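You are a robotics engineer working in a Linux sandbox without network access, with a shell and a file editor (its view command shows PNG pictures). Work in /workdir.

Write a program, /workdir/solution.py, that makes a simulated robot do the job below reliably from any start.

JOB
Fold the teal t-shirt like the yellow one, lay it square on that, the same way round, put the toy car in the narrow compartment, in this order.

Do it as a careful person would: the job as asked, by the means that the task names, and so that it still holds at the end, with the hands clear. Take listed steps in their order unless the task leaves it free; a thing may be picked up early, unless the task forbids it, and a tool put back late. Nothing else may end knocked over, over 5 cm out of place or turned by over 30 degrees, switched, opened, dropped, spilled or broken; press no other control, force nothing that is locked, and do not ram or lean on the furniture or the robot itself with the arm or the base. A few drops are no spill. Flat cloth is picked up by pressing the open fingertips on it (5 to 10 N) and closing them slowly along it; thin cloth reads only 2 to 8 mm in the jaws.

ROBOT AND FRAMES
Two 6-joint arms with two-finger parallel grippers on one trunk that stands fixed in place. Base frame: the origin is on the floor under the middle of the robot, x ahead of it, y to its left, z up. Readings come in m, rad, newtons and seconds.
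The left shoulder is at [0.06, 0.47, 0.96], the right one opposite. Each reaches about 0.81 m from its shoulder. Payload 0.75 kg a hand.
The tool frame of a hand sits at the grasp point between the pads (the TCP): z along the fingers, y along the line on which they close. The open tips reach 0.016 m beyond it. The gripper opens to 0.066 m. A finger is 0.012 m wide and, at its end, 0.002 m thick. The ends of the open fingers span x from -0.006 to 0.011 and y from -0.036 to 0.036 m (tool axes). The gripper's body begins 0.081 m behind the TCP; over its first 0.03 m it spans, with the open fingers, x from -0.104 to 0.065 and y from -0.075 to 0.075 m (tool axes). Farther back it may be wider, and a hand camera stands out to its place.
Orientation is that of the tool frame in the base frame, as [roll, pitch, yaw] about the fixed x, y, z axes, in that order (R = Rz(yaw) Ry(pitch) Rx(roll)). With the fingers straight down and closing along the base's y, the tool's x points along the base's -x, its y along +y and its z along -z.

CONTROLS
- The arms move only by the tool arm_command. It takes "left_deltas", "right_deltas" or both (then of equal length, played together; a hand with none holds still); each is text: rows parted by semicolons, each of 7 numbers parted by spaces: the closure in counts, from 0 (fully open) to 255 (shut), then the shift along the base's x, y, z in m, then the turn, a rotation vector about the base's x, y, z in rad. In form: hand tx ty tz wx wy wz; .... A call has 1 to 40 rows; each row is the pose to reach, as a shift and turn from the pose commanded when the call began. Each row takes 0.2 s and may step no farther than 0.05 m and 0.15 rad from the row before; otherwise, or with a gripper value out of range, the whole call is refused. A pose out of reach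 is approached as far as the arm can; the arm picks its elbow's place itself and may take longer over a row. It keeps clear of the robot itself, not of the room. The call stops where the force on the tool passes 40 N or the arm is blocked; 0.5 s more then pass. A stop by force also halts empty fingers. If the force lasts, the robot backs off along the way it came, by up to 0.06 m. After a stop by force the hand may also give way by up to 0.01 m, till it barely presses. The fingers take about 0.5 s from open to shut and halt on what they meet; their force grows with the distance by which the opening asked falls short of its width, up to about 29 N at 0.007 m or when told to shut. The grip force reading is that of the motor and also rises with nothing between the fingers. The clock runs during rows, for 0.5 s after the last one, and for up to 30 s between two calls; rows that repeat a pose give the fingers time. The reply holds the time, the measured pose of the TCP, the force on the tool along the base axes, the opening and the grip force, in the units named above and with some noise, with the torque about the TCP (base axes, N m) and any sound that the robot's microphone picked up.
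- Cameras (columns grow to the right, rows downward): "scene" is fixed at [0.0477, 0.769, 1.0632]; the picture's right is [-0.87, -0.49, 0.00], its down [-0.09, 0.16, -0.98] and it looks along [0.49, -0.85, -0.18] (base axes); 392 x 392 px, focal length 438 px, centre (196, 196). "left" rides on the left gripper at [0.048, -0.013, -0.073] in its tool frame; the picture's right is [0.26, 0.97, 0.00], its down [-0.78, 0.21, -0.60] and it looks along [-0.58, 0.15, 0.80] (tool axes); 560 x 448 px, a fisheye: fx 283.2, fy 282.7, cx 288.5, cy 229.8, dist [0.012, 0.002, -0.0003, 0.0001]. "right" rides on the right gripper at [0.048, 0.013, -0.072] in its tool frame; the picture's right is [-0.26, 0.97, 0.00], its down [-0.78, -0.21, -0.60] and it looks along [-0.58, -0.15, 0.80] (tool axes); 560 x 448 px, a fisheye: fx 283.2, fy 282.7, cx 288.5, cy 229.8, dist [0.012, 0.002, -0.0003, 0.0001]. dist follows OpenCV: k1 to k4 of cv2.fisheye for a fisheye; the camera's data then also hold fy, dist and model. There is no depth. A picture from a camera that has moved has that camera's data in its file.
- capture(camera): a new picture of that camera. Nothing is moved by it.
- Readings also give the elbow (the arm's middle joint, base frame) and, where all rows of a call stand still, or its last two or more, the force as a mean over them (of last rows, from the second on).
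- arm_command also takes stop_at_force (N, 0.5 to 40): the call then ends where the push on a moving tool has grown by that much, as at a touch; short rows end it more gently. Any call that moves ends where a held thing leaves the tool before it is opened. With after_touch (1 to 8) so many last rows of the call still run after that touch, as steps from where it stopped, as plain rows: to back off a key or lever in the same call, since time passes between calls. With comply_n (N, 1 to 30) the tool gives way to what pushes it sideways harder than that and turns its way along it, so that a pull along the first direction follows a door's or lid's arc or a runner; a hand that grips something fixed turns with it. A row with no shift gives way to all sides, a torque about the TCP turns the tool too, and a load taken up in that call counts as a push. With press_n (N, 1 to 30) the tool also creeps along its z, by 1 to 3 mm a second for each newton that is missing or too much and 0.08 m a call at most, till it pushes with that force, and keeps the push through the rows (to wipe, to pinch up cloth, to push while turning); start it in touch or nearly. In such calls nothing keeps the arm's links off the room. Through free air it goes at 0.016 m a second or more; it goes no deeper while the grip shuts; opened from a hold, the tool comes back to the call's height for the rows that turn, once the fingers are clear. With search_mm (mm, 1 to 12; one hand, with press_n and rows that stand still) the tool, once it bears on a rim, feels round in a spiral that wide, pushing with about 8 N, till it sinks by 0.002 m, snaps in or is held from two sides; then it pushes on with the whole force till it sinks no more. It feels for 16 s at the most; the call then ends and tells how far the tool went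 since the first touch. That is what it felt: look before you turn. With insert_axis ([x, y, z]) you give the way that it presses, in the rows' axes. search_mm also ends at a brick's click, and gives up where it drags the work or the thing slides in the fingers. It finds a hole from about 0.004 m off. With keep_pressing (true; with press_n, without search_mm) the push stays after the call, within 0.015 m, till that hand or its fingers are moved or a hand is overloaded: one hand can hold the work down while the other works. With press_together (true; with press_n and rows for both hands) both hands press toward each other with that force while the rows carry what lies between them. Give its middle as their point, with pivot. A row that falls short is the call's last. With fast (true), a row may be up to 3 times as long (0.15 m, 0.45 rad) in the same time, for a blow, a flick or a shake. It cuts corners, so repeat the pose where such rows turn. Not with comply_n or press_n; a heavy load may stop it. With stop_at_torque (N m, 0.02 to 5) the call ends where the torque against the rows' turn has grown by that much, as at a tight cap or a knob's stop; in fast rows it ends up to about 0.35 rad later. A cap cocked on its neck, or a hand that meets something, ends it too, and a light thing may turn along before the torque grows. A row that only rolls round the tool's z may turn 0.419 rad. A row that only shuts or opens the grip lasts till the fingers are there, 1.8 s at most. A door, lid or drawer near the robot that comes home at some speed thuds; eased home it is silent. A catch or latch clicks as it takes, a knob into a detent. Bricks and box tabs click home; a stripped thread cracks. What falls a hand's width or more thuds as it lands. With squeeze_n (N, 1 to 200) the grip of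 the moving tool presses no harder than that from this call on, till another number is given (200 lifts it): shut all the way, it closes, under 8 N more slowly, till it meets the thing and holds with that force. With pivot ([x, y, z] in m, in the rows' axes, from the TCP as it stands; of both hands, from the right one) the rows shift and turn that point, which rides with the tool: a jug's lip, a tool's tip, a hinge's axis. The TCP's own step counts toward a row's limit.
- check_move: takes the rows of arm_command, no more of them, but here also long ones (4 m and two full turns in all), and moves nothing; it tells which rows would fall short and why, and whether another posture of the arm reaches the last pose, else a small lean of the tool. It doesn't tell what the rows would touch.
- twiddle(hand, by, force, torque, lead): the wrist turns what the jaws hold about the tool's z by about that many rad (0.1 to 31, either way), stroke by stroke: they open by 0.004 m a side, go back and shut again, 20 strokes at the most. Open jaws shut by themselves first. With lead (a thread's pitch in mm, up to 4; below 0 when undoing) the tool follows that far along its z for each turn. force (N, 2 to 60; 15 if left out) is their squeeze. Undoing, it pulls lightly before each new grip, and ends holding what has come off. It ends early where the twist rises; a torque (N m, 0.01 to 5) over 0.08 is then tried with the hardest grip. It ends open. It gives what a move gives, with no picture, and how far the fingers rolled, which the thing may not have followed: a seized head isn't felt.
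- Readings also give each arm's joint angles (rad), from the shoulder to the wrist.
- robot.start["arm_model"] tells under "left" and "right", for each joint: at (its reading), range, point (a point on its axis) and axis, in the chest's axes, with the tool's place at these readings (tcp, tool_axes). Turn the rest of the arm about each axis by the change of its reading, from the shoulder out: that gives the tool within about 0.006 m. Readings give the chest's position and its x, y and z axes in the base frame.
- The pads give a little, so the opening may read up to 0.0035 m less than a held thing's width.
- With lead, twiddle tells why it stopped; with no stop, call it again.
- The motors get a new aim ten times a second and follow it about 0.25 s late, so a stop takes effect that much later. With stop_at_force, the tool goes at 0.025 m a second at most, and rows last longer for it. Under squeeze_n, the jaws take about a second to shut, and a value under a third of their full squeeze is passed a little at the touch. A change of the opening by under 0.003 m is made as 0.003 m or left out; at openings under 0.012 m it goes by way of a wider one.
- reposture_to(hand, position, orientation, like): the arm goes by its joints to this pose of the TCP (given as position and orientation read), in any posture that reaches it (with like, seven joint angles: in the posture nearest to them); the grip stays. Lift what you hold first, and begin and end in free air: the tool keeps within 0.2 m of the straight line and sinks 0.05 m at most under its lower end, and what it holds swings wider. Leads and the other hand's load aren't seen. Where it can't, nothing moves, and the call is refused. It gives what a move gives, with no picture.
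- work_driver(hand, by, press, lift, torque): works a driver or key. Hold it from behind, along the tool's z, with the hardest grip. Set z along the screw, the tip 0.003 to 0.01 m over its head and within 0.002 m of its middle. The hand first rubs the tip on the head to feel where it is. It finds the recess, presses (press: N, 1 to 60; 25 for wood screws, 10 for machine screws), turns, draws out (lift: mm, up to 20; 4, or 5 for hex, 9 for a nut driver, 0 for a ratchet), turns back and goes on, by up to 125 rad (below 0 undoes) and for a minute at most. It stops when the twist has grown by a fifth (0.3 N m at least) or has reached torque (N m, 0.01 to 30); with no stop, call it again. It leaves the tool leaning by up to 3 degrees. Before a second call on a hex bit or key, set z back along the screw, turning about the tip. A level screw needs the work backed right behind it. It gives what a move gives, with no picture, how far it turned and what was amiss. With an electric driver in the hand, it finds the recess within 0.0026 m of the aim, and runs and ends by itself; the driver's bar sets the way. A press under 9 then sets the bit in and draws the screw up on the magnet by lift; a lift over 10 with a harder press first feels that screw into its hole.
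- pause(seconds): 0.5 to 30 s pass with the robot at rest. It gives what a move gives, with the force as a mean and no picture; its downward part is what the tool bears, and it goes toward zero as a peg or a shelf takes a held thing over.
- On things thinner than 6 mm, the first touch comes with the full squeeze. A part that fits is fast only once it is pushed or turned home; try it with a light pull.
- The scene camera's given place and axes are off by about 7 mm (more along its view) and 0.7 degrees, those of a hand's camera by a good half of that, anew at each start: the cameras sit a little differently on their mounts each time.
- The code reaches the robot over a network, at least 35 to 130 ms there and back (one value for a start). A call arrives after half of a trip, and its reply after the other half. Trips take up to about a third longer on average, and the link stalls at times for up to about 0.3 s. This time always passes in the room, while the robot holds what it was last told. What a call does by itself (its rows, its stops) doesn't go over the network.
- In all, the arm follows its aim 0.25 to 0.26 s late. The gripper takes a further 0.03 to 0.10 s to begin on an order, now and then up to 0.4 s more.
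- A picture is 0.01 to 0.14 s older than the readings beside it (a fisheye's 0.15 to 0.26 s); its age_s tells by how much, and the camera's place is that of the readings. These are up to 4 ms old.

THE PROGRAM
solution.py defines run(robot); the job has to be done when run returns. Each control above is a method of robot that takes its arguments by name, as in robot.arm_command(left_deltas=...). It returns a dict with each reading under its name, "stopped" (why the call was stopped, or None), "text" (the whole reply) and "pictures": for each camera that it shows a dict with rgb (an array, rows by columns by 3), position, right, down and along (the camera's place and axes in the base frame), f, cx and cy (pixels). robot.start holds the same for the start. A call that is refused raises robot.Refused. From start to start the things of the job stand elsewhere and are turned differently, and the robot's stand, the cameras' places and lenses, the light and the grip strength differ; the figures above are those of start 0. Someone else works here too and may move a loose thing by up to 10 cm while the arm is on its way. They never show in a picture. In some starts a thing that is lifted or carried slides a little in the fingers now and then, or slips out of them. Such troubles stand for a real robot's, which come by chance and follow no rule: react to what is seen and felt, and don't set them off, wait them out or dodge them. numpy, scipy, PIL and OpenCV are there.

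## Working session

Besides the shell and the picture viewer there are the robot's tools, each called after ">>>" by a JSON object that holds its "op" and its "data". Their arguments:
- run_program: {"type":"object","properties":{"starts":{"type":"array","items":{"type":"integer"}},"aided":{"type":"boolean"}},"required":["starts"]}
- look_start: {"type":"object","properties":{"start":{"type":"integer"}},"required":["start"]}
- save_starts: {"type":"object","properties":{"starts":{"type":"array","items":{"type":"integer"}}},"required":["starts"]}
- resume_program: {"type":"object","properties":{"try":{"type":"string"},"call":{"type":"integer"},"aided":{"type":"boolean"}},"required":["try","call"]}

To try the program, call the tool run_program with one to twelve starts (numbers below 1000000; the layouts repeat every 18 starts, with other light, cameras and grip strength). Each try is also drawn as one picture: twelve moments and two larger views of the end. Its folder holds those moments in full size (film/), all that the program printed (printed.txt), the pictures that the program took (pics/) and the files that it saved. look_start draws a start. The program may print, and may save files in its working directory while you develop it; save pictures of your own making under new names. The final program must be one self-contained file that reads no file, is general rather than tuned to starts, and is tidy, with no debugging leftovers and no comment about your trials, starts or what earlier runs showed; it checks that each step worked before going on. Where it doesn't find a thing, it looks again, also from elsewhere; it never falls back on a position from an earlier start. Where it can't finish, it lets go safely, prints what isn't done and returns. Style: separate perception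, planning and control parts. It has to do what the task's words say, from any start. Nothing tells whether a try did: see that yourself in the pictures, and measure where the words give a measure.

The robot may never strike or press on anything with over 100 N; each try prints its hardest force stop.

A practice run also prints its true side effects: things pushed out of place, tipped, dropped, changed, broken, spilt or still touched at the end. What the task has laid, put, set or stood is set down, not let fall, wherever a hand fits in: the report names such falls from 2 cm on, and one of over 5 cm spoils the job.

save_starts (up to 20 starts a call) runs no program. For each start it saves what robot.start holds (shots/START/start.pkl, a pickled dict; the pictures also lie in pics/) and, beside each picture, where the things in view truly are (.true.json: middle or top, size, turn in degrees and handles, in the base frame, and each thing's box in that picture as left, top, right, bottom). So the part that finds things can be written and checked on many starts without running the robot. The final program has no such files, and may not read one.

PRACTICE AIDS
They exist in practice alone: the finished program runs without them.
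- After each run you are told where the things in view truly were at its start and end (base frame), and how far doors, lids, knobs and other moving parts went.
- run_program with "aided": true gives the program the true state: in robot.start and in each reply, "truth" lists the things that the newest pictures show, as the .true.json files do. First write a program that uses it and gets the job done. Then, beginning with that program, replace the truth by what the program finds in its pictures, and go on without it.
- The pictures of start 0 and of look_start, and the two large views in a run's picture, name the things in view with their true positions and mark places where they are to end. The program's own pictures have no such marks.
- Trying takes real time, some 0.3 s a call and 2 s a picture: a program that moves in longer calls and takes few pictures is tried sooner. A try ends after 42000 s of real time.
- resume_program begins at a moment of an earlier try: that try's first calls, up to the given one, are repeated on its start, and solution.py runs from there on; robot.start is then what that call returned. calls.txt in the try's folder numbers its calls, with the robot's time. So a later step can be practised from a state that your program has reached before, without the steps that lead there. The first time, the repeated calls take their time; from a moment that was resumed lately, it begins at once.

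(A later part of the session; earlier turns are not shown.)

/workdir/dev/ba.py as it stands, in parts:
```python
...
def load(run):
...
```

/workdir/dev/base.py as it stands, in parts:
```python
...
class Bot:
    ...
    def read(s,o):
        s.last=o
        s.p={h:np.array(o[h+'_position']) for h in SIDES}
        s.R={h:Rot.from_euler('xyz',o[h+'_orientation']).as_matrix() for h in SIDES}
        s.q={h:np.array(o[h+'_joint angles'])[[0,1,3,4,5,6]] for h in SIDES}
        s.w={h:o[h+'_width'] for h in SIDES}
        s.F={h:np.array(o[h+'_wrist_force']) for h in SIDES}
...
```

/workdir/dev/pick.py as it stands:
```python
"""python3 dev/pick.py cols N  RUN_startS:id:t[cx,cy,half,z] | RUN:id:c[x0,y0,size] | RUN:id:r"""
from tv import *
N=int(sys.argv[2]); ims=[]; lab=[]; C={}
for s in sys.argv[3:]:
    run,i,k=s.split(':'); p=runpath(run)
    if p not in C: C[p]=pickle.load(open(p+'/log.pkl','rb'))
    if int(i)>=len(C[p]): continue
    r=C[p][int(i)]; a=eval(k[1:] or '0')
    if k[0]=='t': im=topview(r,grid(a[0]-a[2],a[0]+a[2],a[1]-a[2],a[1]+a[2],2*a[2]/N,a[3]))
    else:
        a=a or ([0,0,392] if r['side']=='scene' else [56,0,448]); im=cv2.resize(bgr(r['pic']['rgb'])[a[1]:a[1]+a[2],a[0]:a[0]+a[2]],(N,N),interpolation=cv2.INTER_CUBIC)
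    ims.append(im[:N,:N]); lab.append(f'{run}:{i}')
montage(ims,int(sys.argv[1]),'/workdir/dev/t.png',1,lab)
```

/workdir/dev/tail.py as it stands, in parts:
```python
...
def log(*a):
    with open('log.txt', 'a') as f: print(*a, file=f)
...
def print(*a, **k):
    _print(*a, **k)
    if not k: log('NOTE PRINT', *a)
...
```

```bash
cd /workdir; cat > dev/t_span.py <<'E'
import glob,re,sys,numpy as np
for f in sorted(glob.glob('/workdir/runs/0[45]*_start*/log.txt')):
    if int(f.split('/')[-2][:3])<int(sys.argv[1]): continue
    L=open(f).read().splitlines()
    for i,l in enumerate(L):
        if 'STEP fold_side' in l:
            tip=lambda l: np.array(re.search(r'tip=\[([^\]]*)\]',l)[1].split(),float)
            j=max(k for k in range(i) if "SHUT {'left'" in L[k])
            left=tip(L[j-1]); right=tip([x for x in L[:j] if ' right tip=' in x][-1])
            wl=re.search(r'w=(\S+)',L[j-1])[1]; wr=re.search(r'w=(\S+)',[x for x in L[:j] if ' right tip=' in x][-1])[1]
            fp=[x for x in L[:j] if 'fit_pattern' in x][-1]; m=re.search(r'\[([^\]]*)\] (\S+)',fp); o=np.array(m[1].split(),float); a=np.radians(float(m[2])); A=np.array([[np.cos(a),np.sin(a)],[-np.sin(a),np.cos(a)]])
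            fs=[x for x in L[i:i+40] if 'find_shirt' in x]; fit=[x for x in L[i:i+40] if 'fit_pattern' in x]; fe=[x for x in L[i:i+40] if 'folded_edge' in x]
            if not fs: continue
            fs=[x for x in L[i:L.index(fit[0],i)] if 'find_shirt' in x][-1]
            sh=[x for x in L[i:i+40] if 'shot' in x and 'NOTE' not in x][0]
            c=eval('('+sh.split('left')[1].replace('] [','],[').replace('] 0','],0')+')') if '[' in sh else None
            print(f.split('/')[-2].ljust(12), 'span %.3f'%np.linalg.norm((left-right)[:2]), 'L',(A@(left[:2]-o)).round(3),'R',(A@(right[:2]-o)).round(3),wl,wr, re.search(r'size=(\[[^\]]*\])',fs)[1], fit[0].split()[-1], 'tip',c and np.round(c[0][3],3), 'xnear %.3f'%right[0])
E
python3 dev/t_span.py 44; ls runs/052_start2; ls /workdir /workdir/dev
```

```text
047_start0   span 0.317 L [0.111 0.328] R [0.101 0.011] 0.0055 0.0021 [0.312 0.381] fit=0.98 tip [0.648 0.212 0.742] xnear 0.347
047_start3   span 0.321 L [0.105 0.326] R [0.092 0.005] 0.0036 0.0021 [0.314 0.382] fit=1.00 tip [0.584 0.206 0.742] xnear 0.269
047_start3   span 0.000 L [0.126 0.024] R [0.126 0.024] 0.0 0.0 [0.246 0.162] fit=0.39 tip [0.337 0.191 0.749] xnear 0.469
048_start0   span 0.321 L [0.112 0.328] R [0.094 0.007] 0.0036 0.0025 [0.291 0.386] fit=0.95 tip [0.602 0.241 0.741] xnear 0.347
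049_start11  span 0.322 L [0.11  0.329] R [0.108 0.008] 0.0026 0.002 [0.28  0.365] fit=0.91 tip [0.657 0.233 0.741] xnear 0.348
049_start16  span 0.317 L [0.107 0.327] R [0.095 0.01 ] 0.0034 0.0015 [0.319 0.385] fit=1.00 tip [0.591 0.225 0.744] xnear 0.269
050_start11  span 0.323 L [0.112 0.33 ] R [0.117 0.007] 0.0044 0.0022 [0.311 0.385] fit=0.98 tip [0.71  0.229 0.742] xnear 0.348
050_start11  span 0.304 L [0.104 0.325] R [0.109 0.021] 0.0023 0.0022 [0.3   0.376] fit=1.00 tip [0.698 0.234 0.745] xnear 0.348
050_start16  span 0.319 L [0.106 0.327] R [0.099 0.008] 0.0036 0.0013 [0.314 0.387] fit=1.00 tip [0.582 0.236 0.746] xnear 0.269
051_start1   span 0.314 L [0.108 0.327] R [0.097 0.013] 0.0026 0.0029 [0.307 0.368] fit=0.99 tip [0.656 0.224 0.744] xnear 0.349
051_start10  span 0.316 L [0.112 0.329] R [0.102 0.013] 0.0027 0.0021 [0.297 0.36 ] fit=0.90 tip [0.618 0.193 0.741] xnear 0.347
051_start17  span 0.329 L [0.109 0.329] R [0.094 0.001] 0.0036 0.0027 [0.277 0.389] fit=0.86 tip [0.542 0.202 0.741] xnear 0.295
051_start5   span 0.315 L [0.109 0.327] R [0.092 0.012] 0.0026 0.0022 [0.305 0.373] fit=1.00 tip [0.564 0.215 0.745] xnear 0.269
052_start13  span 0.329 L [0.113 0.325] R [ 0.086 -0.002] 0.0029 0.0022 [0.318 0.384] fit=0.95 tip [0.662 0.227 0.745] xnear 0.345
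052_start18  span 0.317 L [0.112 0.325] R [0.089 0.008] 0.0029 0.0022 [0.284 0.391] fit=0.87 tip [0.58  0.194 0.741] xnear 0.346
052_start19  span 0.313 L [0.109 0.325] R [0.111 0.012] 0.0043 0.002 [0.275 0.363] fit=0.84 tip [0.581 0.203 0.741] xnear 0.346
052_start2   span 0.321 L [0.11  0.325] R [0.107 0.005] 0.0048 0.0022 [0.288 0.388] fit=0.89 tip [0.555 0.192 0.741] xnear 0.299
052_start21  span 0.322 L [0.106 0.328] R [0.09  0.006] 0.0032 0.0021 [0.319 0.37 ] fit=1.00 tip [0.586 0.212 0.748] xnear 0.271
052_start23  span 0.323 L [0.105 0.331] R [0.104 0.008] 0.0029 0.0021 [0.306 0.369] fit=0.97 tip [0.566 0.226 0.746] xnear 0.270
052_start28  span 0.311 L [0.115 0.325] R [0.1   0.014] 0.0025 0.0021 [0.311 0.371] fit=0.98 tip [0.652 0.216 0.748] xnear 0.347
052_start6   span 0.311 L [0.11  0.325] R [0.102 0.014] 0.0039 0.0022 [0.321 0.382] fit=0.95 tip [0.59  0.212 0.751] xnear 0.269
calls.txt
film
film.png
log.pkl
log.txt
pics
printed.txt
snaps.pkl
solution.py
/workdir:
cal
dev
pics
runs
shots
solution.py
src
start0

/workdir/dev:
__pycache__
ba.py
base.py
build.sh
crop.py
dry.py
ed.py
fric.py
g.sh
h.py
last.sh
layouts.py
lines.py
m0.png
m12.png
m6.png
montage.py
ms.png
mv.py
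ov.py
pick.py
raw.py
runviews.py
show.py
sol.py
src_old
steps.py
steps2.py
steps3.py
steps4.py
t.png
t1.png
t_cal.py
t_col.py
t_kin.py
t_o.py
t_plan.py
t_r.py
t_r2.py
t_span.py
t_th.py
t_w.py
t_w2.py
t_x.py
t_y.py
t_z.py
tail.py
top.py
tv.py
u.png
v.sh
viz.py
```

```bash
cd /workdir; for d in $(ls runs | cut -c1-3 | uniq | tail -32); do f=$(ls -d runs/${d}_* | head -1); echo "$d $(ls -d runs/${d}_* | sed 's/.*start//' | tr '\n' ' ') | $(grep -h -m2 -E "FLIP_HOLD.*=|HOLD =|def collar_flip|def flip" $f/solution.py | cut -c1-90 | tr '\n' ' ') | $(grep -h "^OPTS\['scene'\]" $f/solution.py | tail -1)"; done; grep -c scene runs/0[345]*/calls.txt | grep -v ":0"
```

```text
021 0  |  | 
022 0  |  | 
023 0 11 17 2 3 5  |  | 
024 0 3  |  | 
025 0  |  | 
026 3  |  | 
027 0  |  | 
028 0  |  | 
029 0  |  | 
030 0  |  | 
031 0  |  | 
032 0  |  | 
033 0  |  | 
034 0  |  | 
035 0  |  | 
036 0  |  | 
037 0  |  | 
038 0  |  | 
039 0  |  | 
040 0  |  | 
041 0  |  | 
042 0  |  | 
043 0  |  | 
044 0  |  | 
045 0  |  | 
046 0  |  | 
047 0 3  | FLIP_HOLD = 0.085       # how far from the collar the strip is held for the last fold def collar_flip(arms, bench, strip, edges):  | 
048 0 3  | FLIP_HOLD, CARRY_HOLD = 0.085, 0.06     # how far from the collar the hands hold for the l def collar_flip(arms, bench, strip, edges):  | OPTS['scene']={'fold_across':[2,4,6],'lay_on_pile':[3,5,6]}
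049 11 16  | FLIP_HOLD, CARRY_HOLD = 0.085, 0.06     # how far from the collar the hands hold for the l def collar_flip(arms, bench, strip, held):  | OPTS['scene']={'fold_across':[2,6]}
050 11 16  | FLIP_HOLD, CARRY_HOLD = 0.085, 0.06     # how far from the collar the hands hold for the l def collar_flip(arms, bench, strip, held):  | OPTS['scene']={'lay_on_pile':[3,5,6]}
051 1 10 17 5  | FLIP_HOLD, CARRY_HOLD = 0.085, 0.06     # how far from the collar the hands hold for the l def collar_flip(arms, bench, strip, held):  | OPTS['scene']={}
052 13 18 19 2 21 23 28 6  | FLIP_HOLD, CARRY_HOLD = 0.085, 0.072    # how far from the collar the hands hold for the l def collar_flip(arms, bench, strip, held):  | OPTS['scene']={}
```

```bash
cd /workdir; grep -n "scene" runs/049_start11/log.txt runs/049_start16/log.txt runs/048_start0/log.txt runs/050_start16/log.txt| cut -c1-70; head -5 runs/049_start11/calls.txt; ls runs/049_start11/pics | head -50
```

```text
runs/049_start16/log.txt:191:  shot 36 scene [[0.565, 0.158, 0.749], [
runs/049_start16/log.txt:194:  shot 37 scene [[0.521, 0.161, 0.748], [
runs/049_start16/log.txt:197:  shot 38 scene [[0.52, 0.16, 0.748], [0.
runs/048_start0/log.txt:165:  shot 32 scene [[0.561, 0.164, 0.761], [0
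runs/048_start0/log.txt:168:  shot 33 scene [[0.511, 0.171, 0.762], [0
runs/048_start0/log.txt:171:  shot 34 scene [[0.511, 0.172, 0.762], [0
runs/048_start0/log.txt:174:  shot 35 scene [[0.508, 0.168, 0.753], [0
runs/048_start0/log.txt:234:  shot 45 scene [[0.478, 0.172, 0.922], [0
runs/048_start0/log.txt:237:  shot 46 scene [[0.403, -0.205, 0.877], [
runs/048_start0/log.txt:240:  shot 47 scene [[0.441, -0.182, 0.832], [
runs/048_start0/log.txt:243:  shot 48 scene [[0.461, -0.17, 0.792], [0
runs/050_start16/log.txt:304:  shot 51 scene [[0.463, 0.155, 0.928], [
runs/050_start16/log.txt:307:  shot 52 scene [[0.386, -0.17, 0.883], [
runs/050_start16/log.txt:310:  shot 53 scene [[0.43, -0.16, 0.842], [0
runs/050_start16/log.txt:313:  shot 54 scene [[0.453, -0.154, 0.797], 
1 1.2 s reposture_to
2 2.5 s reposture_to
3 3.5 s arm_command
4 4.6 s pause
5 4.6 s capture
000_left.json
000_left.png
000_right.json
000_right.png
000_scene.json
000_scene.png
005_left.json
005_left.png
006_right.json
006_right.png
010_left.json
010_left.png
011_right.json
011_right.png
014_left.json
014_left.png
015_right.json
015_right.png
019_left.json
019_left.png
020_right.json
020_right.png
023_left.json
023_left.png
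024_right.json
024_right.png
028_left.json
028_left.png
029_right.json
029_right.png
033_left.json
033_left.png
034_right.json
034_right.png
038_left.json
038_left.png
039_right.json
039_right.png
043_left.json
043_left.png
046_left.json
046_left.png
056_right.json
056_right.png
059_right.json
059_right.png
070_left.json
070_left.png
084_left.json
084_left.png
```

```bash
cd /workdir; python3 dev/pick.py 4 390 '048_start0:32:c[120,170,170]' '048_start0:33:c[120,170,170]' '048_start0:34:c[120,170,170]' '048_start0:35:c[120,170,170]' '049_start16:36:c[120,170,170]' '049_start16:37:c[120,170,170]' '049_start16:38:c[120,170,170]' '050_start16:51:c[120,140,170]' 
```

```text
(no output)
```

View /workdir/dev/t.png

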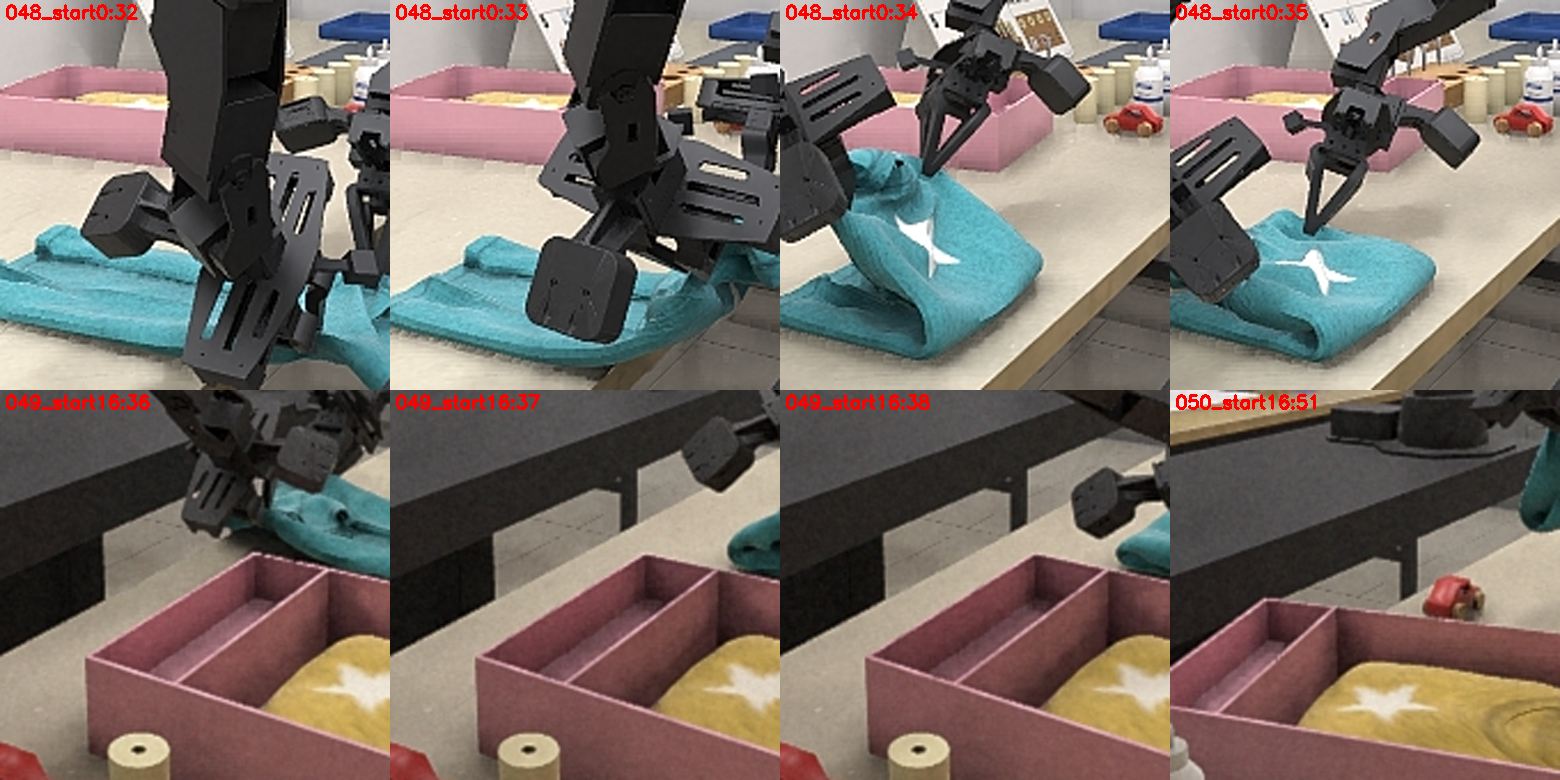

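```bash
cd /workdir; for s in 13 2 6 18 21; do echo == $s; grep -B22 "STEP check_pile" runs/052_start$s/log.txt | grep -v "shot\|NOTE find\|NOTE box" | tail -15| cut -c1-150; done; python3 - <<'E'
import pickle
L=pickle.load(open('/workdir/runs/052_start13/log.pkl','rb'))
for t in L[48]['truth']: print({k:v for k,v in t.items() if k!='box'})
E
```

```text
== 13
  #187 t=327.3 (2333s) scoop right tip=[0.4953 0.0466 0.7843] e=[-3.4 -0.9 -6.3] eR=[-0.6  0.5  0.1] w=0.0656 m=0.29 F=[-1.4, -2.6, 4.9]
  #188 t=328.6 (2335s) move left tip=[0.4877 0.2041 0.7621] e=[0.5 0.9 6.6] eR=[-0.3  0.2  0.5] w=0.0658 m=0.54 F=[-22.1, 13.3, 24.9]
  #188 t=328.6 (2335s) move right tip=[0.4994 0.0538 0.7643] e=[0.8 2.3 8.7] eR=[ 0.3 -0.2  0. ] w=0.066 m=0.21 F=[-16.1, -19.7, 17.1]
  #189 t=331.0 (2367s) move left tip=[0.4884 0.1604 0.7623] e=[ 0.2  0.9 -2.9] eR=[0.4 0.2 0.1] w=0.062 m=0.52 F=[-9.9, 6.3, 5.4]
  #189 t=331.0 (2367s) move right tip=[0.498  0.0918 0.7637] e=[ 0.4 -3.3 -3.6] eR=[-0.5  0.1 -0.3] w=0.0616 m=0.10 F=[-14.5, -18.3, 6.9]
  #190 t=333.0 (2429s) _logged_scoop left tip=[0.4812 0.1762 0.7507] e=[-2.2 -7.4  1.9] eR=[-0.7  0.5 -0.2] w=0.0077 m=0.51 F=[9.1, -11.1, -0.3]
  #190 t=333.0 (2429s) _logged_scoop right tip=[0.4839 0.0776 0.7544] e=[-1.9  4.   3.5] eR=[ 0.5  0.1 -0.2] w=0.0086 m=0.13 F=[7.2, 13.2, -5.1]
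NOTE SCOOP {'left': (0.0077, [0.481, 0.176, 0.751]), 'right': (0.0086, [0.484, 0.078, 0.754])}
  #192 t=343.2 (2777s) move left tip=[ 0.4502 -0.1676  0.8052] e=[-4.3 -3.4 -0.7] eR=[-0.2 -0.2 -0.4] w=0.007 m=0.05 F=[4.0, -9.1, 5.0]
  #192 t=343.2 (2777s) move right tip=[ 0.4828 -0.2584  0.8045] e=[-3.4  5.5 -1.4] eR=[0.3 0.2 0.6] w=0.0077 m=0.20 F=[2.6, 3.9, 4.1]
  #193 t=344.6 (2815s) _logged_set left tip=[ 0.451  -0.1691  0.8095] e=[-3.5 -5.   3.5] eR=[-1.2  0.  -0.1] w=0.029 m=0.05 F=[3.5, -8.7, 8.9]
  #193 t=344.6 (2815s) _logged_set right tip=[ 0.4845 -0.264   0.8034] e=[-1.7 -0.2 -2.6] eR=[-0.1  0.5 -0.4] w=0.0304 m=0.65 F=[2.2, 0.5, 4.5]
  #194 t=347.0 (2864s) move left tip=[ 0.4263 -0.1378  0.9301] e=[-1.2 -0.  -8.6] eR=[0.7 0.4 0.2] w=0.0295 m=0.13 F=[0.1, 1.4, -6.7]
  #194 t=347.0 (2864s) move right tip=[ 0.4797 -0.2963  0.9377] e=[ 0.4 -1.1 -6.6] eR=[-0.5  0.8 -0.3] w=0.0304 m=0.67 F=[-0.5, 1.6, -9.1]
NOTE STEP check_pile after call 194 t=347.0 real=2864
== 2
  #169 t=300.2 (2309s) scoop right tip=[0.4674 0.0225 0.7835] e=[-2.5 -1.8 -7.1] eR=[-0.7  0.4 -0.1] w=0.0658 m=0.19 F=[-1.3, -3.4, 3.8]
  #170 t=301.4 (2318s) move left tip=[0.475  0.2112 0.7622] e=[0.9 1.5 6.6] eR=[-0.1  0.4  0.3] w=0.0655 m=0.55 F=[-25.4, 14.9, 25.3]
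  #170 t=301.4 (2318s) move right tip=[0.4719 0.03   0.7626] e=[1.7 1.7 7. ] eR=[ 0.5 -0.2  0. ] w=0.0658 m=0.13 F=[-15.5, -16.8, 17.2]
  #171 t=303.3 (2356s) move left tip=[0.4753 0.1599 0.7627] e=[ 5.   8.4 -2.5] eR=[ 0.4 -0.   1. ] w=0.0661 m=0.54 F=[-12.0, 13.5, 11.2]
  #171 t=303.3 (2356s) move right tip=[0.4749 0.0839 0.7619] e=[ 0.9 -2.5 -3.6] eR=[-0.2  0.  -0.3] w=0.063 m=0.15 F=[-12.3, -16.6, 4.3]
  #172 t=305.4 (2407s) _logged_scoop left tip=[0.466  0.1723 0.7486] e=[-1.5 -3.6 -0.2] eR=[-0.3  0.6  0. ] w=0.0081 m=0.52 F=[6.5, -7.8, -2.7]
  #172 t=305.4 (2407s) _logged_scoop right tip=[0.4616 0.0674 0.749 ] e=[ 1.2  1.3 -0.2] eR=[ 0.2 -0.2 -0.1] w=0.0053 m=0.19 F=[11.0, 15.0, -1.7]
NOTE SCOOP {'left': (0.0081, [0.466, 0.172, 0.749]), 'right': (0.0053, [0.462, 0.067, 0.749])}
  #174 t=315.6 (2736s) move left tip=[ 0.4348 -0.1681  0.8035] e=[-2.5 -2.2 -2.5] eR=[ 0.   0.2 -0.3] w=0.0076 m=0.09 F=[0.8, -4.4, 6.3]
  #174 t=315.6 (2736s) move right tip=[ 0.4701 -0.2671  0.8039] e=[-2.4  4.  -2.1] eR=[0.1 0.3 0.1] w=0.005 m=0.21 F=[0.6, 3.3, 5.4]
  #175 t=317.5 (2787s) _logged_set left tip=[ 0.4351 -0.1687  0.8061] e=[-2.2 -2.8  0.1] eR=[-0.6  0.3 -0.1] w=0.0291 m=0.09 F=[-6.5, 14.5, 6.9]
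  #175 t=317.5 (2787s) _logged_set right tip=[ 0.4715 -0.2702  0.8031] e=[-0.9  0.9 -2.9] eR=[-0.   0.2 -0.4] w=0.0297 m=0.65 F=[3.3, 0.8, 3.6]
  #176 t=319.9 (2834s) move left tip=[ 0.409  -0.1391  0.929 ] e=[ -2.3   0.2 -10.4] eR=[ 0.6  0.6 -0.1] w=0.0305 m=0.16 F=[-1.3, 3.4, -6.9]
  #176 t=319.9 (2834s) move right tip=[ 0.4672 -0.3032  0.939 ] e=[ 1.2 -0.6 -5.3] eR=[-0.2  0.5 -0.3] w=0.0297 m=0.68 F=[-0.9, 0.7, -8.4]
NOTE STEP check_pile after call 176 t=319.9 real=2834
== 6
  #161 t=281.1 (2275s) scoop right tip=[0.4638 0.0522 0.7839] e=[-2.6 -2.5 -6.7] eR=[-0.5  0.4 -0.2] w=0.0655 m=0.25 F=[-0.6, -2.0, 4.9]
  #162 t=282.3 (2293s) move left tip=[0.4691 0.2075 0.763 ] e=[2.3 1.  7.4] eR=[-0.3  0.1  0.7] w=0.0652 m=0.56 F=[-19.5, 12.8, 24.0]
  #162 t=282.3 (2293s) move right tip=[0.4683 0.0594 0.7617] e=[1.7 0.8 6.1] eR=[ 0.4 -0.2  0.1] w=0.0655 m=0.20 F=[-12.2, -14.8, 11.7]
  #163 t=284.6 (2344s) move left tip=[0.465  0.1652 0.7632] e=[ 0.4  0.2 -2.8] eR=[0.2 0.2 0.1] w=0.0658 m=0.55 F=[-10.5, 6.3, 4.6]
  #163 t=284.6 (2344s) move right tip=[0.4709 0.0973 0.7615] e=[ 2.  -2.7 -3.1] eR=[-0.2  0.1 -0. ] w=0.0627 m=0.16 F=[-15.0, -22.4, 8.2]
  #164 t=286.6 (2403s) _logged_scoop left tip=[0.4616 0.1841 0.7506] e=[-0.1 -5.3  1. ] eR=[-0.4  0.   0.1] w=0.009 m=0.54 F=[10.2, -9.4, -0.2]
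  #164 t=286.6 (2403s) _logged_scoop right tip=[0.4557 0.082  0.7508] e=[0.2 2.5 2.5] eR=[ 0.4 -0.2  0. ] w=0.0076 m=0.19 F=[13.8, 21.7, -6.5]
NOTE SCOOP {'left': (0.009, [0.462, 0.184, 0.751]), 'right': (0.0076, [0.456, 0.082, 0.751])}
  #166 t=296.8 (2797s) move left tip=[ 0.4447 -0.1521  0.8023] e=[-1.8 -1.2 -3.7] eR=[ 0.3 -0.  -0.5] w=0.0081 m=0.10 F=[9.9, -15.8, 0.7]
  #166 t=296.8 (2797s) move right tip=[ 0.4803 -0.2494  0.8044] e=[-1.8  3.7 -1.6] eR=[-0.1  0.   0.1] w=0.0067 m=0.24 F=[2.9, 2.3, 6.3]
  #167 t=298.1 (2847s) _logged_set left tip=[ 0.445  -0.1518  0.8018] e=[-1.5 -0.9 -4.2] eR=[ 0.4 -0.1  0.2] w=0.03 m=0.10 F=[8.4, -13.5, 2.9]
  #167 t=298.1 (2847s) _logged_set right tip=[ 0.4814 -0.2527  0.8027] e=[-0.7  0.4 -3.3] eR=[-0.1  0.2 -0.4] w=0.03 m=0.66 F=[2.5, 1.0, 4.2]
  #168 t=300.5 (2909s) move left tip=[ 0.4253 -0.1226  0.933 ] e=[ -2.9   0.3 -10.2] eR=[ 0.7  0.3 -0.1] w=0.0305 m=0.17 F=[-0.9, 1.3, -7.9]
  #168 t=300.5 (2909s) move right tip=[ 0.4768 -0.2858  0.9367] e=[ 0.8 -1.1 -7.6] eR=[-0.6  0.8 -0.4] w=0.03 m=0.68 F=[-1.6, 1.0, -9.0]
NOTE STEP check_pile after call 168 t=300.5 real=2909
== 18
  #182 t=328.7 (2515s) scoop right tip=[0.488  0.037  0.7833] e=[-3.8 -1.4 -7.3] eR=[-0.4  0.5  0.2] w=0.0656 m=0.32 F=[-1.2, -2.8, 3.8]
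  #183 t=329.9 (2524s) move left tip=[0.4778 0.2144 0.7625] e=[1.1 0.1 6.9] eR=[-0.4  0.1  0.6] w=0.0655 m=0.53 F=[-18.9, 12.7, 21.8]
  #183 t=329.9 (2524s) move right tip=[0.4922 0.0438 0.7636] e=[0.6 1.4 8. ] eR=[ 0.3 -0.2  0.1] w=0.0656 m=0.25 F=[-12.8, -15.6, 15.8]
  #184 t=332.4 (2571s) move left tip=[0.4783 0.1603 0.7628] e=[-0.5 -0.2 -2.6] eR=[ 0.2  0.3 -0. ] w=0.0658 m=0.49 F=[-11.5, 6.1, 6.5]
  #184 t=332.4 (2571s) move right tip=[0.4913 0.0937 0.763 ] e=[ 1.8 -2.5 -3.6] eR=[-0.6  0.1 -0.3] w=0.0626 m=0.11 F=[-14.9, -21.2, 5.5]
  #185 t=335.0 (2656s) _logged_scoop left tip=[0.4707 0.1766 0.7502] e=[-2.9 -7.8  1.1] eR=[-0.6  0.1 -0.3] w=0.0082 m=0.49 F=[8.7, -11.6, -4.4]
  #185 t=335.0 (2656s) _logged_scoop right tip=[0.4741 0.0785 0.7524] e=[-4.   4.   2.1] eR=[ 0.5  0.1 -0. ] w=0.0077 m=0.14 F=[13.6, 20.4, 0.6]
NOTE SCOOP {'left': (0.0082, [0.471, 0.177, 0.75]), 'right': (0.0077, [0.474, 0.078, 0.752])}
  #187 t=345.2 (3007s) move left tip=[ 0.4419 -0.1683  0.8021] e=[-3.6 -2.2 -3.9] eR=[ 0.1  0.1 -0.4] w=0.0077 m=0.07 F=[-10.5, 16.2, 5.3]
  #187 t=345.2 (3007s) move right tip=[ 0.4741 -0.2593  0.8041] e=[-3.5  5.9 -1.9] eR=[0.1 0.5 0.6] w=0.0073 m=0.22 F=[1.8, 4.4, 3.8]
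  #188 t=346.6 (3033s) _logged_set left tip=[ 0.4451 -0.168   0.8031] e=[-0.4 -1.9 -2.8] eR=[-0.8  0.5  0.4] w=0.029 m=0.07 F=[-5.0, 6.9, 6.2]
  #188 t=346.6 (3033s) _logged_set right tip=[ 0.4768 -0.265   0.8025] e=[-0.8  0.3 -3.4] eR=[-0.1  0.4 -0.4] w=0.0305 m=0.65 F=[3.6, 0.9, 3.5]
  #189 t=349.0 (3071s) move left tip=[ 0.4181 -0.1386  0.9285] e=[ -1.6   0.8 -10.9] eR=[0.7 0.6 0.1] w=0.0299 m=0.14 F=[-0.7, 2.1, -7.3]
  #189 t=349.0 (3071s) move right tip=[ 0.4714 -0.2989  0.9387] e=[ 0.5 -2.2 -5.5] eR=[-0.3  0.7 -0.2] w=0.0305 m=0.67 F=[1.3, 1.6, -7.9]
NOTE STEP check_pile after call 189 t=349.0 real=3072
== 21
  #190 t=340.0 (2402s) scoop right tip=[0.493  0.0482 0.7831] e=[-2.7 -0.9 -7.5] eR=[-0.4  0.3 -0.1] w=0.0657 m=0.29 F=[4.3, 2.5, 4.4]
  #191 t=341.3 (2417s) move left tip=[0.4807 0.1974 0.7618] e=[ 2.7 -0.5  6.3] eR=[-0.3 -0.2  0.4] w=0.0657 m=0.50 F=[-16.9, 11.2, 19.9]
  #191 t=341.3 (2417s) move right tip=[0.497  0.0556 0.7633] e=[1.6 2.6 7.7] eR=[ 0.5 -0.1 -0.2] w=0.0657 m=0.21 F=[-12.8, -14.6, 11.9]
  #192 t=343.6 (2470s) move left tip=[0.4804 0.1573 0.763 ] e=[-0.3 -0.1 -1.8] eR=[0.2 0.1 0.1] w=0.063 m=0.47 F=[-11.2, 5.2, 5.7]
  #192 t=343.6 (2470s) move right tip=[0.4957 0.0913 0.7628] e=[ 2.8 -2.2 -3.5] eR=[-0.1  0.1 -0.4] w=0.0628 m=0.11 F=[-16.0, -19.8, 7.1]
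  #193 t=346.3 (2552s) _logged_scoop left tip=[0.4742 0.1767 0.7507] e=[-0.7 -4.6  2.2] eR=[-0.7  0.3  0.1] w=0.0084 m=0.47 F=[10.8, -10.1, -3.9]
  #193 t=346.3 (2552s) _logged_scoop right tip=[0.4808 0.0748 0.7541] e=[-1.2  3.3  4.2] eR=[ 0.6 -0.3 -0.3] w=0.0109 m=0.14 F=[14.4, 20.4, -6.0]
NOTE SCOOP {'left': (0.0084, [0.474, 0.177, 0.751]), 'right': (0.0109, [0.481, 0.075, 0.754])}
  #195 t=356.7 (2951s) move left tip=[ 0.4484 -0.1581  0.8027] e=[-3.7 -2.3 -3.3] eR=[ 0.3  0.3 -0.5] w=0.0076 m=0.10 F=[3.5, -5.7, 4.9]
  #195 t=356.7 (2951s) move right tip=[ 0.4838 -0.2531  0.8037] e=[-3.2  5.1 -2.2] eR=[-0.2  0.6  0.5] w=0.0102 m=0.21 F=[1.8, 3.3, 4.5]
  #196 t=358.6 (3014s) _logged_set left tip=[ 0.4477 -0.1579  0.8023] e=[-4.4 -2.1 -3.7] eR=[-0.2  0.5 -0.1] w=0.0289 m=0.10 F=[-9.1, 17.8, 7.1]
  #196 t=358.6 (3014s) _logged_set right tip=[ 0.4849 -0.2574  0.8022] e=[-2.1  0.8 -3.7] eR=[-0.3  0.6 -0.3] w=0.0304 m=0.66 F=[5.0, 1.1, 3.0]
  #197 t=361.2 (3047s) move left tip=[ 0.4232 -0.1301  0.9308] e=[-2.7 -0.5 -8.6] eR=[ 1.   0.7 -0. ] w=0.0298 m=0.17 F=[0.3, 1.4, -7.4]
  #197 t=361.2 (3047s) move right tip=[ 0.4791 -0.2902  0.9386] e=[-1.7 -0.4 -5.7] eR=[-0.1  0.5 -0.4] w=0.0304 m=0.69 F=[-1.4, 0.7, -7.6]
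NOTE STEP check_pile after call 197 t=361.2 real=3047
{'name': 'teal t-shirt', 'centre': [0.431, -0.213, 0.8], 'corners': [[0.331, -0.158, 0.799], [0.373, -0.312, 0.802], [0.522, -0.278, 0.802], [0.518, -0.136, 0.793]], 'top_z': 0.828, 'own_corners': [[0.481, -0.195, 0.793], [0.476, -0.208, 0.797], [0.461, -0.177, 0.8], [0.462, -0.259, 0.8]], 'lies_open': 0.25, 'neck': [0.514, -0.193, 0.786]}
{'name': 'toy car', 'centre': [0.475, -0.416, 0.759], 'size': [0.074, 0.041, 0.038], 'yaw': 0.0, 'tilt': 0, 'foot_top_z': [0.74, 0.778]}
{'name': 'narrow compartment', 'top': [0.289, -0.26, 0.77], 'size': [0.21, 0.062], 'yaw': -71.0}
{'name': 'folded yellow t-shirt', 'centre': [0.434, -0.209, 0.774], 'size': [0.18, 0.199, 0.02], 'yaw': -71.0, 'tilt': 0, 'foot_top_z': [0.764, 0.785]}
{'name': 'pink gift box', 'centre': [0.405, -0.22, 0.774], 'size': [0.216, 0.312, 0.068], 'yaw': -71.0, 'tilt': 0, 'foot_top_z': [0.74, 0.808]}
{'name': 'folded white t-shirt', 'centre': [0.433, -0.206, 0.754], 'size': [0.18, 0.199, 0.02], 'yaw': -71.0, 'tilt': 0, 'foot_top_z': [0.741, 0.766]}
{'name': 'small glue bottle', 'centre': [0.485, -0.52, 0.793], 'size': [0.038, 0.038, 0.107], 'yaw': -90.0, 'tilt': 0, 'foot_top_z': [0.74, 0.847]}
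{'name': 'spare roller sleeve', 'centre': [0.563, -0.495, 0.77], 'size': [0.032, 0.032, 0.06], 'yaw': 90.0, 'tilt': 0, 'foot_top_z': [0.74, 0.8]}
```

```bash
cd /workdir; python3 - <<'E'
import pickle,re
for s in (13,2,6,18,21,23):
    L=pickle.load(open(f'/workdir/runs/052_start{s}/log.pkl','rb'))
    last=None; print('==',s)
    for i,r in enumerate(L):
        T={t['name']:t for t in r['truth'] or []}
        b=T.get('pink gift box'); y=T.get('folded yellow t-shirt')
        if b and y:
            k=(b['centre'][:2],b['yaw'],y['centre'],y['yaw'])
            if k!=last: print(i,round(r['t']),k)
            last=k
E
```

```text
== 13
4 12 ([0.708, -0.233], -117.0, [0.738, -0.247, 0.774], -117.0)
21 85 ([0.712, -0.231], -88.0, [0.744, -0.229, 0.774], -88.0)
41 311 ([0.41, -0.234], -72.0, [0.44, -0.224, 0.774], -72.0)
45 355 ([0.405, -0.22], -71.0, [0.434, -0.209, 0.774], -71.0)
51 390 ([0.712, -0.236], -117.0, [0.74, -0.249, 0.774], -118.0)
55 415 ([0.714, -0.236], -118.0, [0.742, -0.25, 0.774], -118.0)
== 2
2 8 ([0.627, -0.289], -92.0, [0.659, -0.289, 0.774], -92.0)
37 284 ([0.399, -0.236], -71.0, [0.43, -0.225, 0.774], -71.0)
41 328 ([0.396, -0.226], -70.0, [0.427, -0.213, 0.774], -70.0)
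50 371 ([0.626, -0.284], -91.0, [0.659, -0.284, 0.774], -91.0)
== 6
0 4 ([0.558, -0.356], -107.0, [0.59, -0.364, 0.774], -107.0)
34 265 ([0.414, -0.224], -71.0, [0.445, -0.213, 0.774], -71.0)
38 308 ([0.414, -0.219], -70.0, [0.445, -0.207, 0.774], -70.0)
== 18
2 8 ([0.721, -0.301], -82.0, [0.754, -0.296, 0.774], -82.0)
39 312 ([0.406, -0.232], -72.0, [0.437, -0.221, 0.774], -72.0)
43 357 ([0.403, -0.225], -71.0, [0.433, -0.213, 0.774], -71.0)
52 402 ([0.722, -0.302], -82.0, [0.754, -0.297, 0.774], -82.0)
60 470 ([0.722, -0.302], -82.0, [0.755, -0.297, 0.774], -82.0)
== 21
2 9 ([0.611, -0.28], -75.0, [0.643, -0.271, 0.774], -75.0)
40 323 ([0.405, -0.227], -71.0, [0.435, -0.216, 0.774], -71.0)
44 370 ([0.4, -0.217], -71.0, [0.43, -0.206, 0.774], -71.0)
50 405 ([0.609, -0.278], -75.0, [0.641, -0.269, 0.774], -75.0)
54 434 ([0.608, -0.279], -75.0, [0.639, -0.269, 0.774], -75.0)
== 23
4 12 ([0.529, -0.096], -106.0, [0.56, -0.104, 0.774], -106.0)
21 82 ([0.535, -0.232], -89.0, [0.568, -0.231, 0.774], -89.0)
41 300 ([0.417, -0.207], -75.0, [0.449, -0.198, 0.774], -75.0)
45 344 ([0.419, -0.201], -73.0, [0.45, -0.19, 0.774], -73.0)
51 376 ([0.526, -0.097], -106.0, [0.56, -0.105, 0.774], -106.0)
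55 409 ([0.523, -0.095], -106.0, [0.556, -0.103, 0.774], -106.0)
```

```bash
cd /workdir; cat dev/runviews.py; cat dev/h.py | head -40; sed -n 1,110p src/b2_things.py
```

```text
"""views of a run's shots, calibrated as they were in the run"""
from t_col import *
import tv
def runviews(run,ids):
    p=tv.runpath(run); S=pickle.load(open(p+'/log.pkl','rb')); snap=pickle.load(open(p+'/snaps.pkl','rb'))[-1]
    arms={h:Arm(snap['model'][h],np.array(snap['chest'])) for h in HANDS}
    for h in HANDS: arms[h].errors=snap['errors'][h]
    return arms,[View(S[i]['pic'],arms[S[i]['side']],Pose(*S[i]['read'][S[i]['side']])) for i in ids],S
import sys,os,glob,pickle,time
sys.path.insert(0,'/workdir/dev')
for _f in sorted(glob.glob(os.environ.get('SRC','/workdir/src')+'/*.py')): exec(compile(open(_f).read(),_f,'exec'),globals())
np.set_printoptions(suppress=True,linewidth=200,precision=4)
from montage import montage
d=np.radians
MODEL=pickle.load(open('/workdir/shots/0/start.pkl','rb'))['arm_model']
T0=time.time(); STATES={}; SHOTS=[]
def log(*a):
    with open('log.txt','a') as f: print(*a,file=f)
def key(reply): return (round(reply['time_s'],1),)+tuple(np.round(reply['left_position'],2))+tuple(np.round(reply['right_position'],2))
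def trace(b,paths):
    o=b.reply
    for h in paths:
        P=b.pose(h)
        log(f"  t={o['time_s']:.1f} ({time.time()-T0:.0f}s) {h} tip={P.tip.round(4)} e={((P.tip-b.aim[h].tip)*1000).round(1)} eR={np.degrees(rotvec(P.R@b.aim[h].R.T)).round(1)} w={b.width[h]} gf={b.grip_force[h]} F={o[h+'_wrist_force']}",(o['stopped'] or '')[:90], 'SHORT '+o['text'][o['text'].find('short')-60:][:200] if 'short' in o['text'] else '')
    STATES[o['time_s']]=dict(sent=dict(b.sent),aim=dict(b.aim),lag=dict(b.lag),opening=dict(b.opening),read=dict(b.read))
    pickle.dump({t:{k:{h:tuple(v) if isinstance(v,tuple) else v for h,v in x.items()} for k,x in s.items()} for t,s in STATES.items()},open('states.pkl','wb'))
def startno(): return int(os.getcwd().split('start')[-1])
def body(robot,cal=True):
    b=Body(robot,robot.start.get('arm_model') or MODEL); s=startno()
    if cal:
        f=f'/workdir/cal/{s}.pkl'
        X=pickle.load(open(f if os.path.exists(f) else f'/workdir/runs/004_start{s}/cal.pkl','rb'))[0]
        for h in HANDS: b.arms[h].errors=X[h]; b.restart(h)
    t=robot.start['time_s']
    if t>0:
        for f in sorted(glob.glob(f'/workdir/runs/*_start{s}/states.pkl'))[::-1]:
            S=pickle.load(open(f,'rb')); ts=[x for x in S if x<=t+0.15]
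            if ts and t-max(ts)<4 and all(dist(S[max(ts)]['read'][h][0],b.read[h].tip)<0.003 for h in HANDS):
                x=S[max(ts)]; b.lag=x['lag']; b.opening=x['opening']; b.sent={h:Pose(*x['sent'][h]) for h in HANDS}; b.aim={h:Pose(*x['aim'][h]) for h in HANDS}; log('state from',f,max(ts)); break
        for h in HANDS: b.holding[h]=b.opening[h]==SHUT and b.width[h]>0.001
    return b
def shot(b,h,settle=True):
    if settle and h!='scene': b.take(b.robot.pause(seconds=0.5))
    o=b.robot.capture(camera=h); pic=o['pictures'][h]
    rec=dict(side=h,pic=pic,truth=o.get('truth'),read={k:tuple(v) for k,v in b.read.items()},w=dict(b.width),errors=b.arms[h].errors.copy() if h in HANDS else None)
    SHOTS.append(rec); pickle.dump(SHOTS,open('log.pkl','wb'))
    for t in o.get('truth') or []:
        if t['name'].startswith('teal'): log('  shot',len(SHOTS)-1,h,'truth',t.get('own_corners'),t.get('neck'),t.get('lies_open'),t.get('top_z'))
# =====================================================================================
# Perception: the things on the table
# =====================================================================================

class Block(namedtuple("Block", "centre yaw size top")):
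    """An upright block; its first size is measured along `yaw`."""

    def local(self, points):
        return (np.asarray(points)[..., :2] - self.centre) @ np.c_[along(self.yaw), perp(along(self.yaw))]

    def distance(self, points):
        """How far points lie outside of its outline, seen from above."""
        beyond = np.abs(self.local(points)) - np.asarray(self.size) / 2
        return np.linalg.norm(np.maximum(beyond, 0), axis=-1) + np.minimum(beyond.max(-1), 0)

    def at(self, offsets):
        """The places that lie so far ahead and to the left of its middle."""
        return self.centre + np.asarray(offsets) @ np.array([along(self.yaw), perp(along(self.yaw))])

    def corners(self):
        return self.at(np.array([(1, 1), (1, -1), (-1, -1), (-1, 1)]) * self.size / 2)

    def outline(self):
        return np.linspace(self.corners(), np.roll(self.corners(), 1, 0), 24).reshape(-1, 2)

    def offset(self, other):
        """How far its corners lie from those of another block, at most."""
        return np.linalg.norm(self.corners() - other.corners(), axis=1).max()

    def carried(self, old, new):
        """Where this block is once the block `old`, which holds it, has become `new`."""
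        return self._replace(centre=new.at(old.local(self.centre)), yaw=self.yaw + new.yaw - old.yaw)

    def facing(self, direction):
        """The same block, with the one of its four yaws that is nearest to the direction."""
        quarters = int(np.round(wrap(direction - self.yaw) / (np.pi / 2)))
        size = np.asarray(self.size)[::-1] if quarters % 2 else self.size
        return self._replace(yaw=wrap(self.yaw + quarters * np.pi / 2), size=size)


COLOURS = {     # bounds on log(red / green) and log(blue / green), the table being grey
    "teal": (-3.0, -0.3, -0.08, 0.28),
    "pink": (0.15, 0.62, 0.055, 0.4),
    "red": (0.62, 3.0, -0.06, 0.3),
    "yellow": (-0.1, 0.22, -3.0, -0.33),
}


def coloured(view, name):
    red, blue = np.log(view.colour[..., 0] / view.colour[..., 1]), np.log(view.colour[..., 2] / view.colour[..., 1])
    low_red, high_red, low_blue, high_blue = COLOURS[name]
    return (low_red < red) & (red < high_red) & (low_blue < blue) & (blue < high_blue)


class Plan:
    """A map of a level plane, seen from above."""

    def __init__(self, z, low=(0.1, -0.75), high=(1.1, 0.7), cell=0.004):
        self.low, self.cell = np.array(low, float), cell
        x, y = np.meshgrid(np.arange(low[0], high[0], cell), np.arange(low[1], high[1], cell))
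        self.points = np.dstack([x, y, np.full_like(x, z)])

    def places(self, pixels):
        return self.low + np.asarray(pixels) * self.cell

    def pixels(self, places):
        return (np.asarray(places)[..., :2] - self.low) / self.cell

    def blend(self, views, image_of):
        """The mean of the views' images on this plane, steep and near views counting most."""
        total, weights = 0.0, 0.0
        for view in views:
            pixels = view.project(self.points)
            steepness = (view.p[2] - self.points[..., 2]) / np.linalg.norm(self.points - view.p, axis=2)
            weight = (sample(~view.hidden, pixels) > 0.99) * np.maximum(steepness, 0) ** 4
            total, weights = total + weight * sample(image_of(view), pixels), weights + weight
        return total / np.maximum(weights, 1e-6), weights > 0.01

    def filled(self, outline):
        mask = np.zeros(self.points.shape[:2], np.uint8)
        return cv2.fillPoly(mask, [np.int32(np.round(self.pixels(outline)))], 1)

    def patches(self, mask, least_area):
        """The outlines of the mask's patches, the largest first."""
        outlines = cv2.findContours(mask.astype(np.uint8), cv2.RETR_EXTERNAL, cv2.CHAIN_APPROX_NONE)[0]
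        return [self.places(outline[:, 0]) for outline in sorted(outlines, key=cv2.contourArea, reverse=True)
                if cv2.contourArea(outline) * self.cell ** 2 > least_area]


def block_around(points, top):
    centre, size, angle = cv2.minAreaRect(np.float32(points))
    return Block(np.array(centre), rad(angle), np.array(size), top)


def coloured_patches(views, names, top, least_area):
    """The outlines of the patches that show these colours at a height."""
    plan = Plan(top)
    share, _ = plan.blend(views, lambda view: sum(coloured(view, name) for name in names))
    return plan.patches(cv2.morphologyEx((share > 0.55).astype(np.uint8), cv2.MORPH_CLOSE, disc(3)), least_area)


def coloured_blocks(views, names, top, least_area):
    return [block_around(outline, top) for outline in coloured_patches(views, names, top, least_area)]


def outline_rays(view, names, near, bottom):
    """The rays along the outline of the coloured thing that the rough block `near` stands for."""
    mask = sum(coloured(view, name) for name in names).astype(np.uint8)
    mask = cv2.morphologyEx(cv2.morphologyEx(mask, cv2.MORPH_CLOSE, disc(2)), cv2.MORPH_OPEN, disc(1))
    outlines = cv2.findContours(mask, cv2.RETR_EXTERNAL, cv2.CHAIN_APPROX_NONE)[0]
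```

```bash
cd /workdir; sed -n 1,204p src/a_geometry.py | grep -v "^$" | sed -n 95,175p; sed -n 1,75p src/b1_calibration.py
```

```text
        return np.array([
            self.sign * swing, upper - self.bend, lower - upper + self.bend,
            self.sign * np.arctan2(np.cross(side, hinge) @ forearm, side @ hinge),
            np.arccos(np.clip(forearm @ z, -1, 1)),
            self.sign * np.arctan2(np.cross(hinge, pose.R[:, 1]) @ z, hinge @ pose.R[:, 1])])
    def margin(self, pose):
        """The angle by which the nearest joint stays off its limit; below zero if out of reach."""
        q = self.inverse(pose)
        return float(min((q - self.limits[:, 0]).min(), (self.limits[:, 1] - q).min(), q[4] - 0.1))
    def gravity_torque(self, q):
        points, axes, _, R = self.frames(q)
        centres = [(points[1] + points[2]) / 2, (points[2] + points[4]) / 2, points[4] + 0.09 * R[:, 2]]
        torque = np.zeros(6)
        for centre, mass, last in zip(centres, self.LINK_MASSES, (1, 2, 5)):
            moments = np.cross(centre - points[:last + 1], -9.81 * mass * UP)
            torque[:last + 1] += (moments * axes[:last + 1]).sum(1)
        return torque
    def joint_error(self, q):
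        return self.errors[:6] + self.errors[6:12] * self.gravity_torque(q)
    def true_pose(self, read):
        q = self.inverse(read)
        return self.forward(q + self.joint_error(q))
    def bearing(self, point):
        return heading(np.asarray(point)[:2] - self.shoulder[:2])
    def radius(self, point):
        return np.linalg.norm(np.asarray(point)[..., :2] - self.shoulder[:2], axis=-1)
class Camera:
    """A picture with the place and the lens of its camera."""
    def __init__(self, picture):
        self.rgb = picture["rgb"]
        self.p = np.array(picture["position"], float)
        self.R = nearest_rotation(np.array([picture["right"], picture["down"], picture["along"]]).T)
        self.focal = np.array([picture["f"], picture.get("fy", picture["f"])])
        self.centre = np.array([picture["cx"], picture["cy"]])
        self.k = np.array(picture["dist"]) if "dist" in picture else None
    def stretch(self, angle):
        a2 = angle * angle
        return 1 + a2 * (self.k[0] + a2 * (self.k[1] + a2 * (self.k[2] + a2 * self.k[3])))
    def project(self, points):
        local = (np.asarray(points, float) - self.p) @ self.R
        if self.k is None:
            return local[..., :2] / np.maximum(local[..., 2:], 1e-6) * self.focal + self.centre
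        off_axis = np.hypot(local[..., 0], local[..., 1])
        angle = np.arctan2(off_axis, local[..., 2])
        scale = angle * self.stretch(angle) / np.maximum(off_axis, 1e-9)
        return local[..., :2] * scale[..., None] * self.focal + self.centre
    def own_rays(self, pixels):
        m = (np.asarray(pixels, float) - self.centre) / self.focal
        bent = np.maximum(np.linalg.norm(m, axis=-1), 1e-9)
        angle = np.arctan(bent)
        if self.k is not None:
            for _ in range(6):
                angle = bent / self.stretch(angle)
        return np.concatenate([m * (np.sin(angle) / bent)[..., None], np.cos(angle)[..., None]], -1)
    def rays(self, pixels):
        return self.own_rays(pixels) @ self.R.T
    def on_plane(self, pixels, z):
        d = self.rays(pixels)
        return self.p + d * ((z - self.p[2]) / d[..., 2])[..., None]
# =====================================================================================
# Perception: pictures and calibration
# =====================================================================================

Table = namedtuple("Table", "near far left")


class View(Camera):
    """A picture of a hand's camera, placed where the arm's errors say that it truly was."""

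    def __init__(self, picture, arm, read):
        super().__init__(picture)
        self.arm, self.read_p, self.read_R = arm, self.p, self.R
        q = arm.inverse(read)
        self.joints, self.load = arm.frames(q)[:2], arm.gravity_torque(q)
        self.place()
        smooth = cv2.GaussianBlur(self.rgb.astype(np.float32), (0, 0), 0.8) + 4
        bright = smooth.mean(2) > 0.6 * np.percentile(smooth.mean(2), 85)
        tint = np.log(smooth / smooth.mean(2, keepdims=True))
        plain = bright & (np.linalg.norm(tint - np.median(tint[bright], 0), axis=2) < 0.12)
        self.colour = smooth / np.median(smooth[plain if plain.any() else bright], 0)
        light = self.colour.max(2)
        black = cv2.morphologyEx((light < 0.3).astype(np.uint8), cv2.MORPH_OPEN, disc(2))
        dim = cv2.morphologyEx(((light < 0.52) & (self.colour.min(2) > 0.75 * light)).astype(np.uint8),
                               cv2.MORPH_OPEN, disc(1))
        self.hidden = cv2.dilate(ndimage.binary_propagation(black, mask=black | dim).astype(np.uint8), disc(4)) > 0

    def place(self):
        errors, R, t = self.arm.errors, np.eye(3), np.zeros(3)
        for point, axis, angle in zip(*self.joints, errors[:6] + errors[6:12] * self.load):
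            turn = rot(axis * angle)
            t, R = R @ (point - turn @ point) + t, R @ turn
        self.p = R @ (self.read_p + self.read_R @ errors[15:]) + t
        self.R = R @ self.read_R @ rot(errors[12:15])


def disc(radius):
    return cv2.getStructuringElement(cv2.MORPH_ELLIPSE, (2 * radius + 1,) * 2)


def spread(items, count):
    """At most `count` of the items, taken evenly."""
    return items[np.linspace(0, len(items) - 1, min(len(items), count)).astype(int)]


def sample(image, pixels):
    """The image's values at these (column, row) places; zero outside of it."""
    pixels = np.asarray(pixels, np.float32) - 0.5
    flat = pixels.ndim == 2
    values = cv2.remap(image.astype(np.float32), pixels[None] if flat else pixels, None, cv2.INTER_LINEAR)
    return values[0] if flat else values


def edge_points(view):
    """The picture's edges to a fraction of a pixel, strongest first, and the way across each."""
    shade = np.log(cv2.GaussianBlur(view.colour, (0, 0), 0.9) + 0.05)
    dx, dy = (cv2.Sobel(shade, cv2.CV_32F, *order) / 8 for order in ((1, 0), (0, 1)))
    channel = np.argmax(dx * dx + dy * dy, 2)[..., None]
    dx, dy = (np.take_along_axis(g, channel, 2)[..., 0] for g in (dx, dy))
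    strength = np.hypot(dx, dy)
    edges = cv2.Canny((dx * 1e4).astype(np.int16), (dy * 1e4).astype(np.int16), 70, 130, L2gradient=True)
    edges[view.hidden] = edges[:4] = edges[-4:] = edges[:, :4] = edges[:, -4:] = 0
    rows, columns = np.nonzero(edges)
    peak = strength[rows, columns]
    across = np.c_[dx[rows, columns], dy[rows, columns]] / peak[:, None]
    pixels = np.c_[columns, rows] + 0.5
    before, after = sample(strength, pixels - across), sample(strength, pixels + across)
    pixels += across * np.clip((before - after) / (2 * (before - 2 * peak + after) - 1e-9), -0.7, 0.7)[:, None]
    order = np.argsort(-peak)
    return pixels[order], across[order]


def straight_edges(view):
    """Eight rays along each long straight edge of the room, in the camera's axes."""
    pixels, across = edge_points(view)
```

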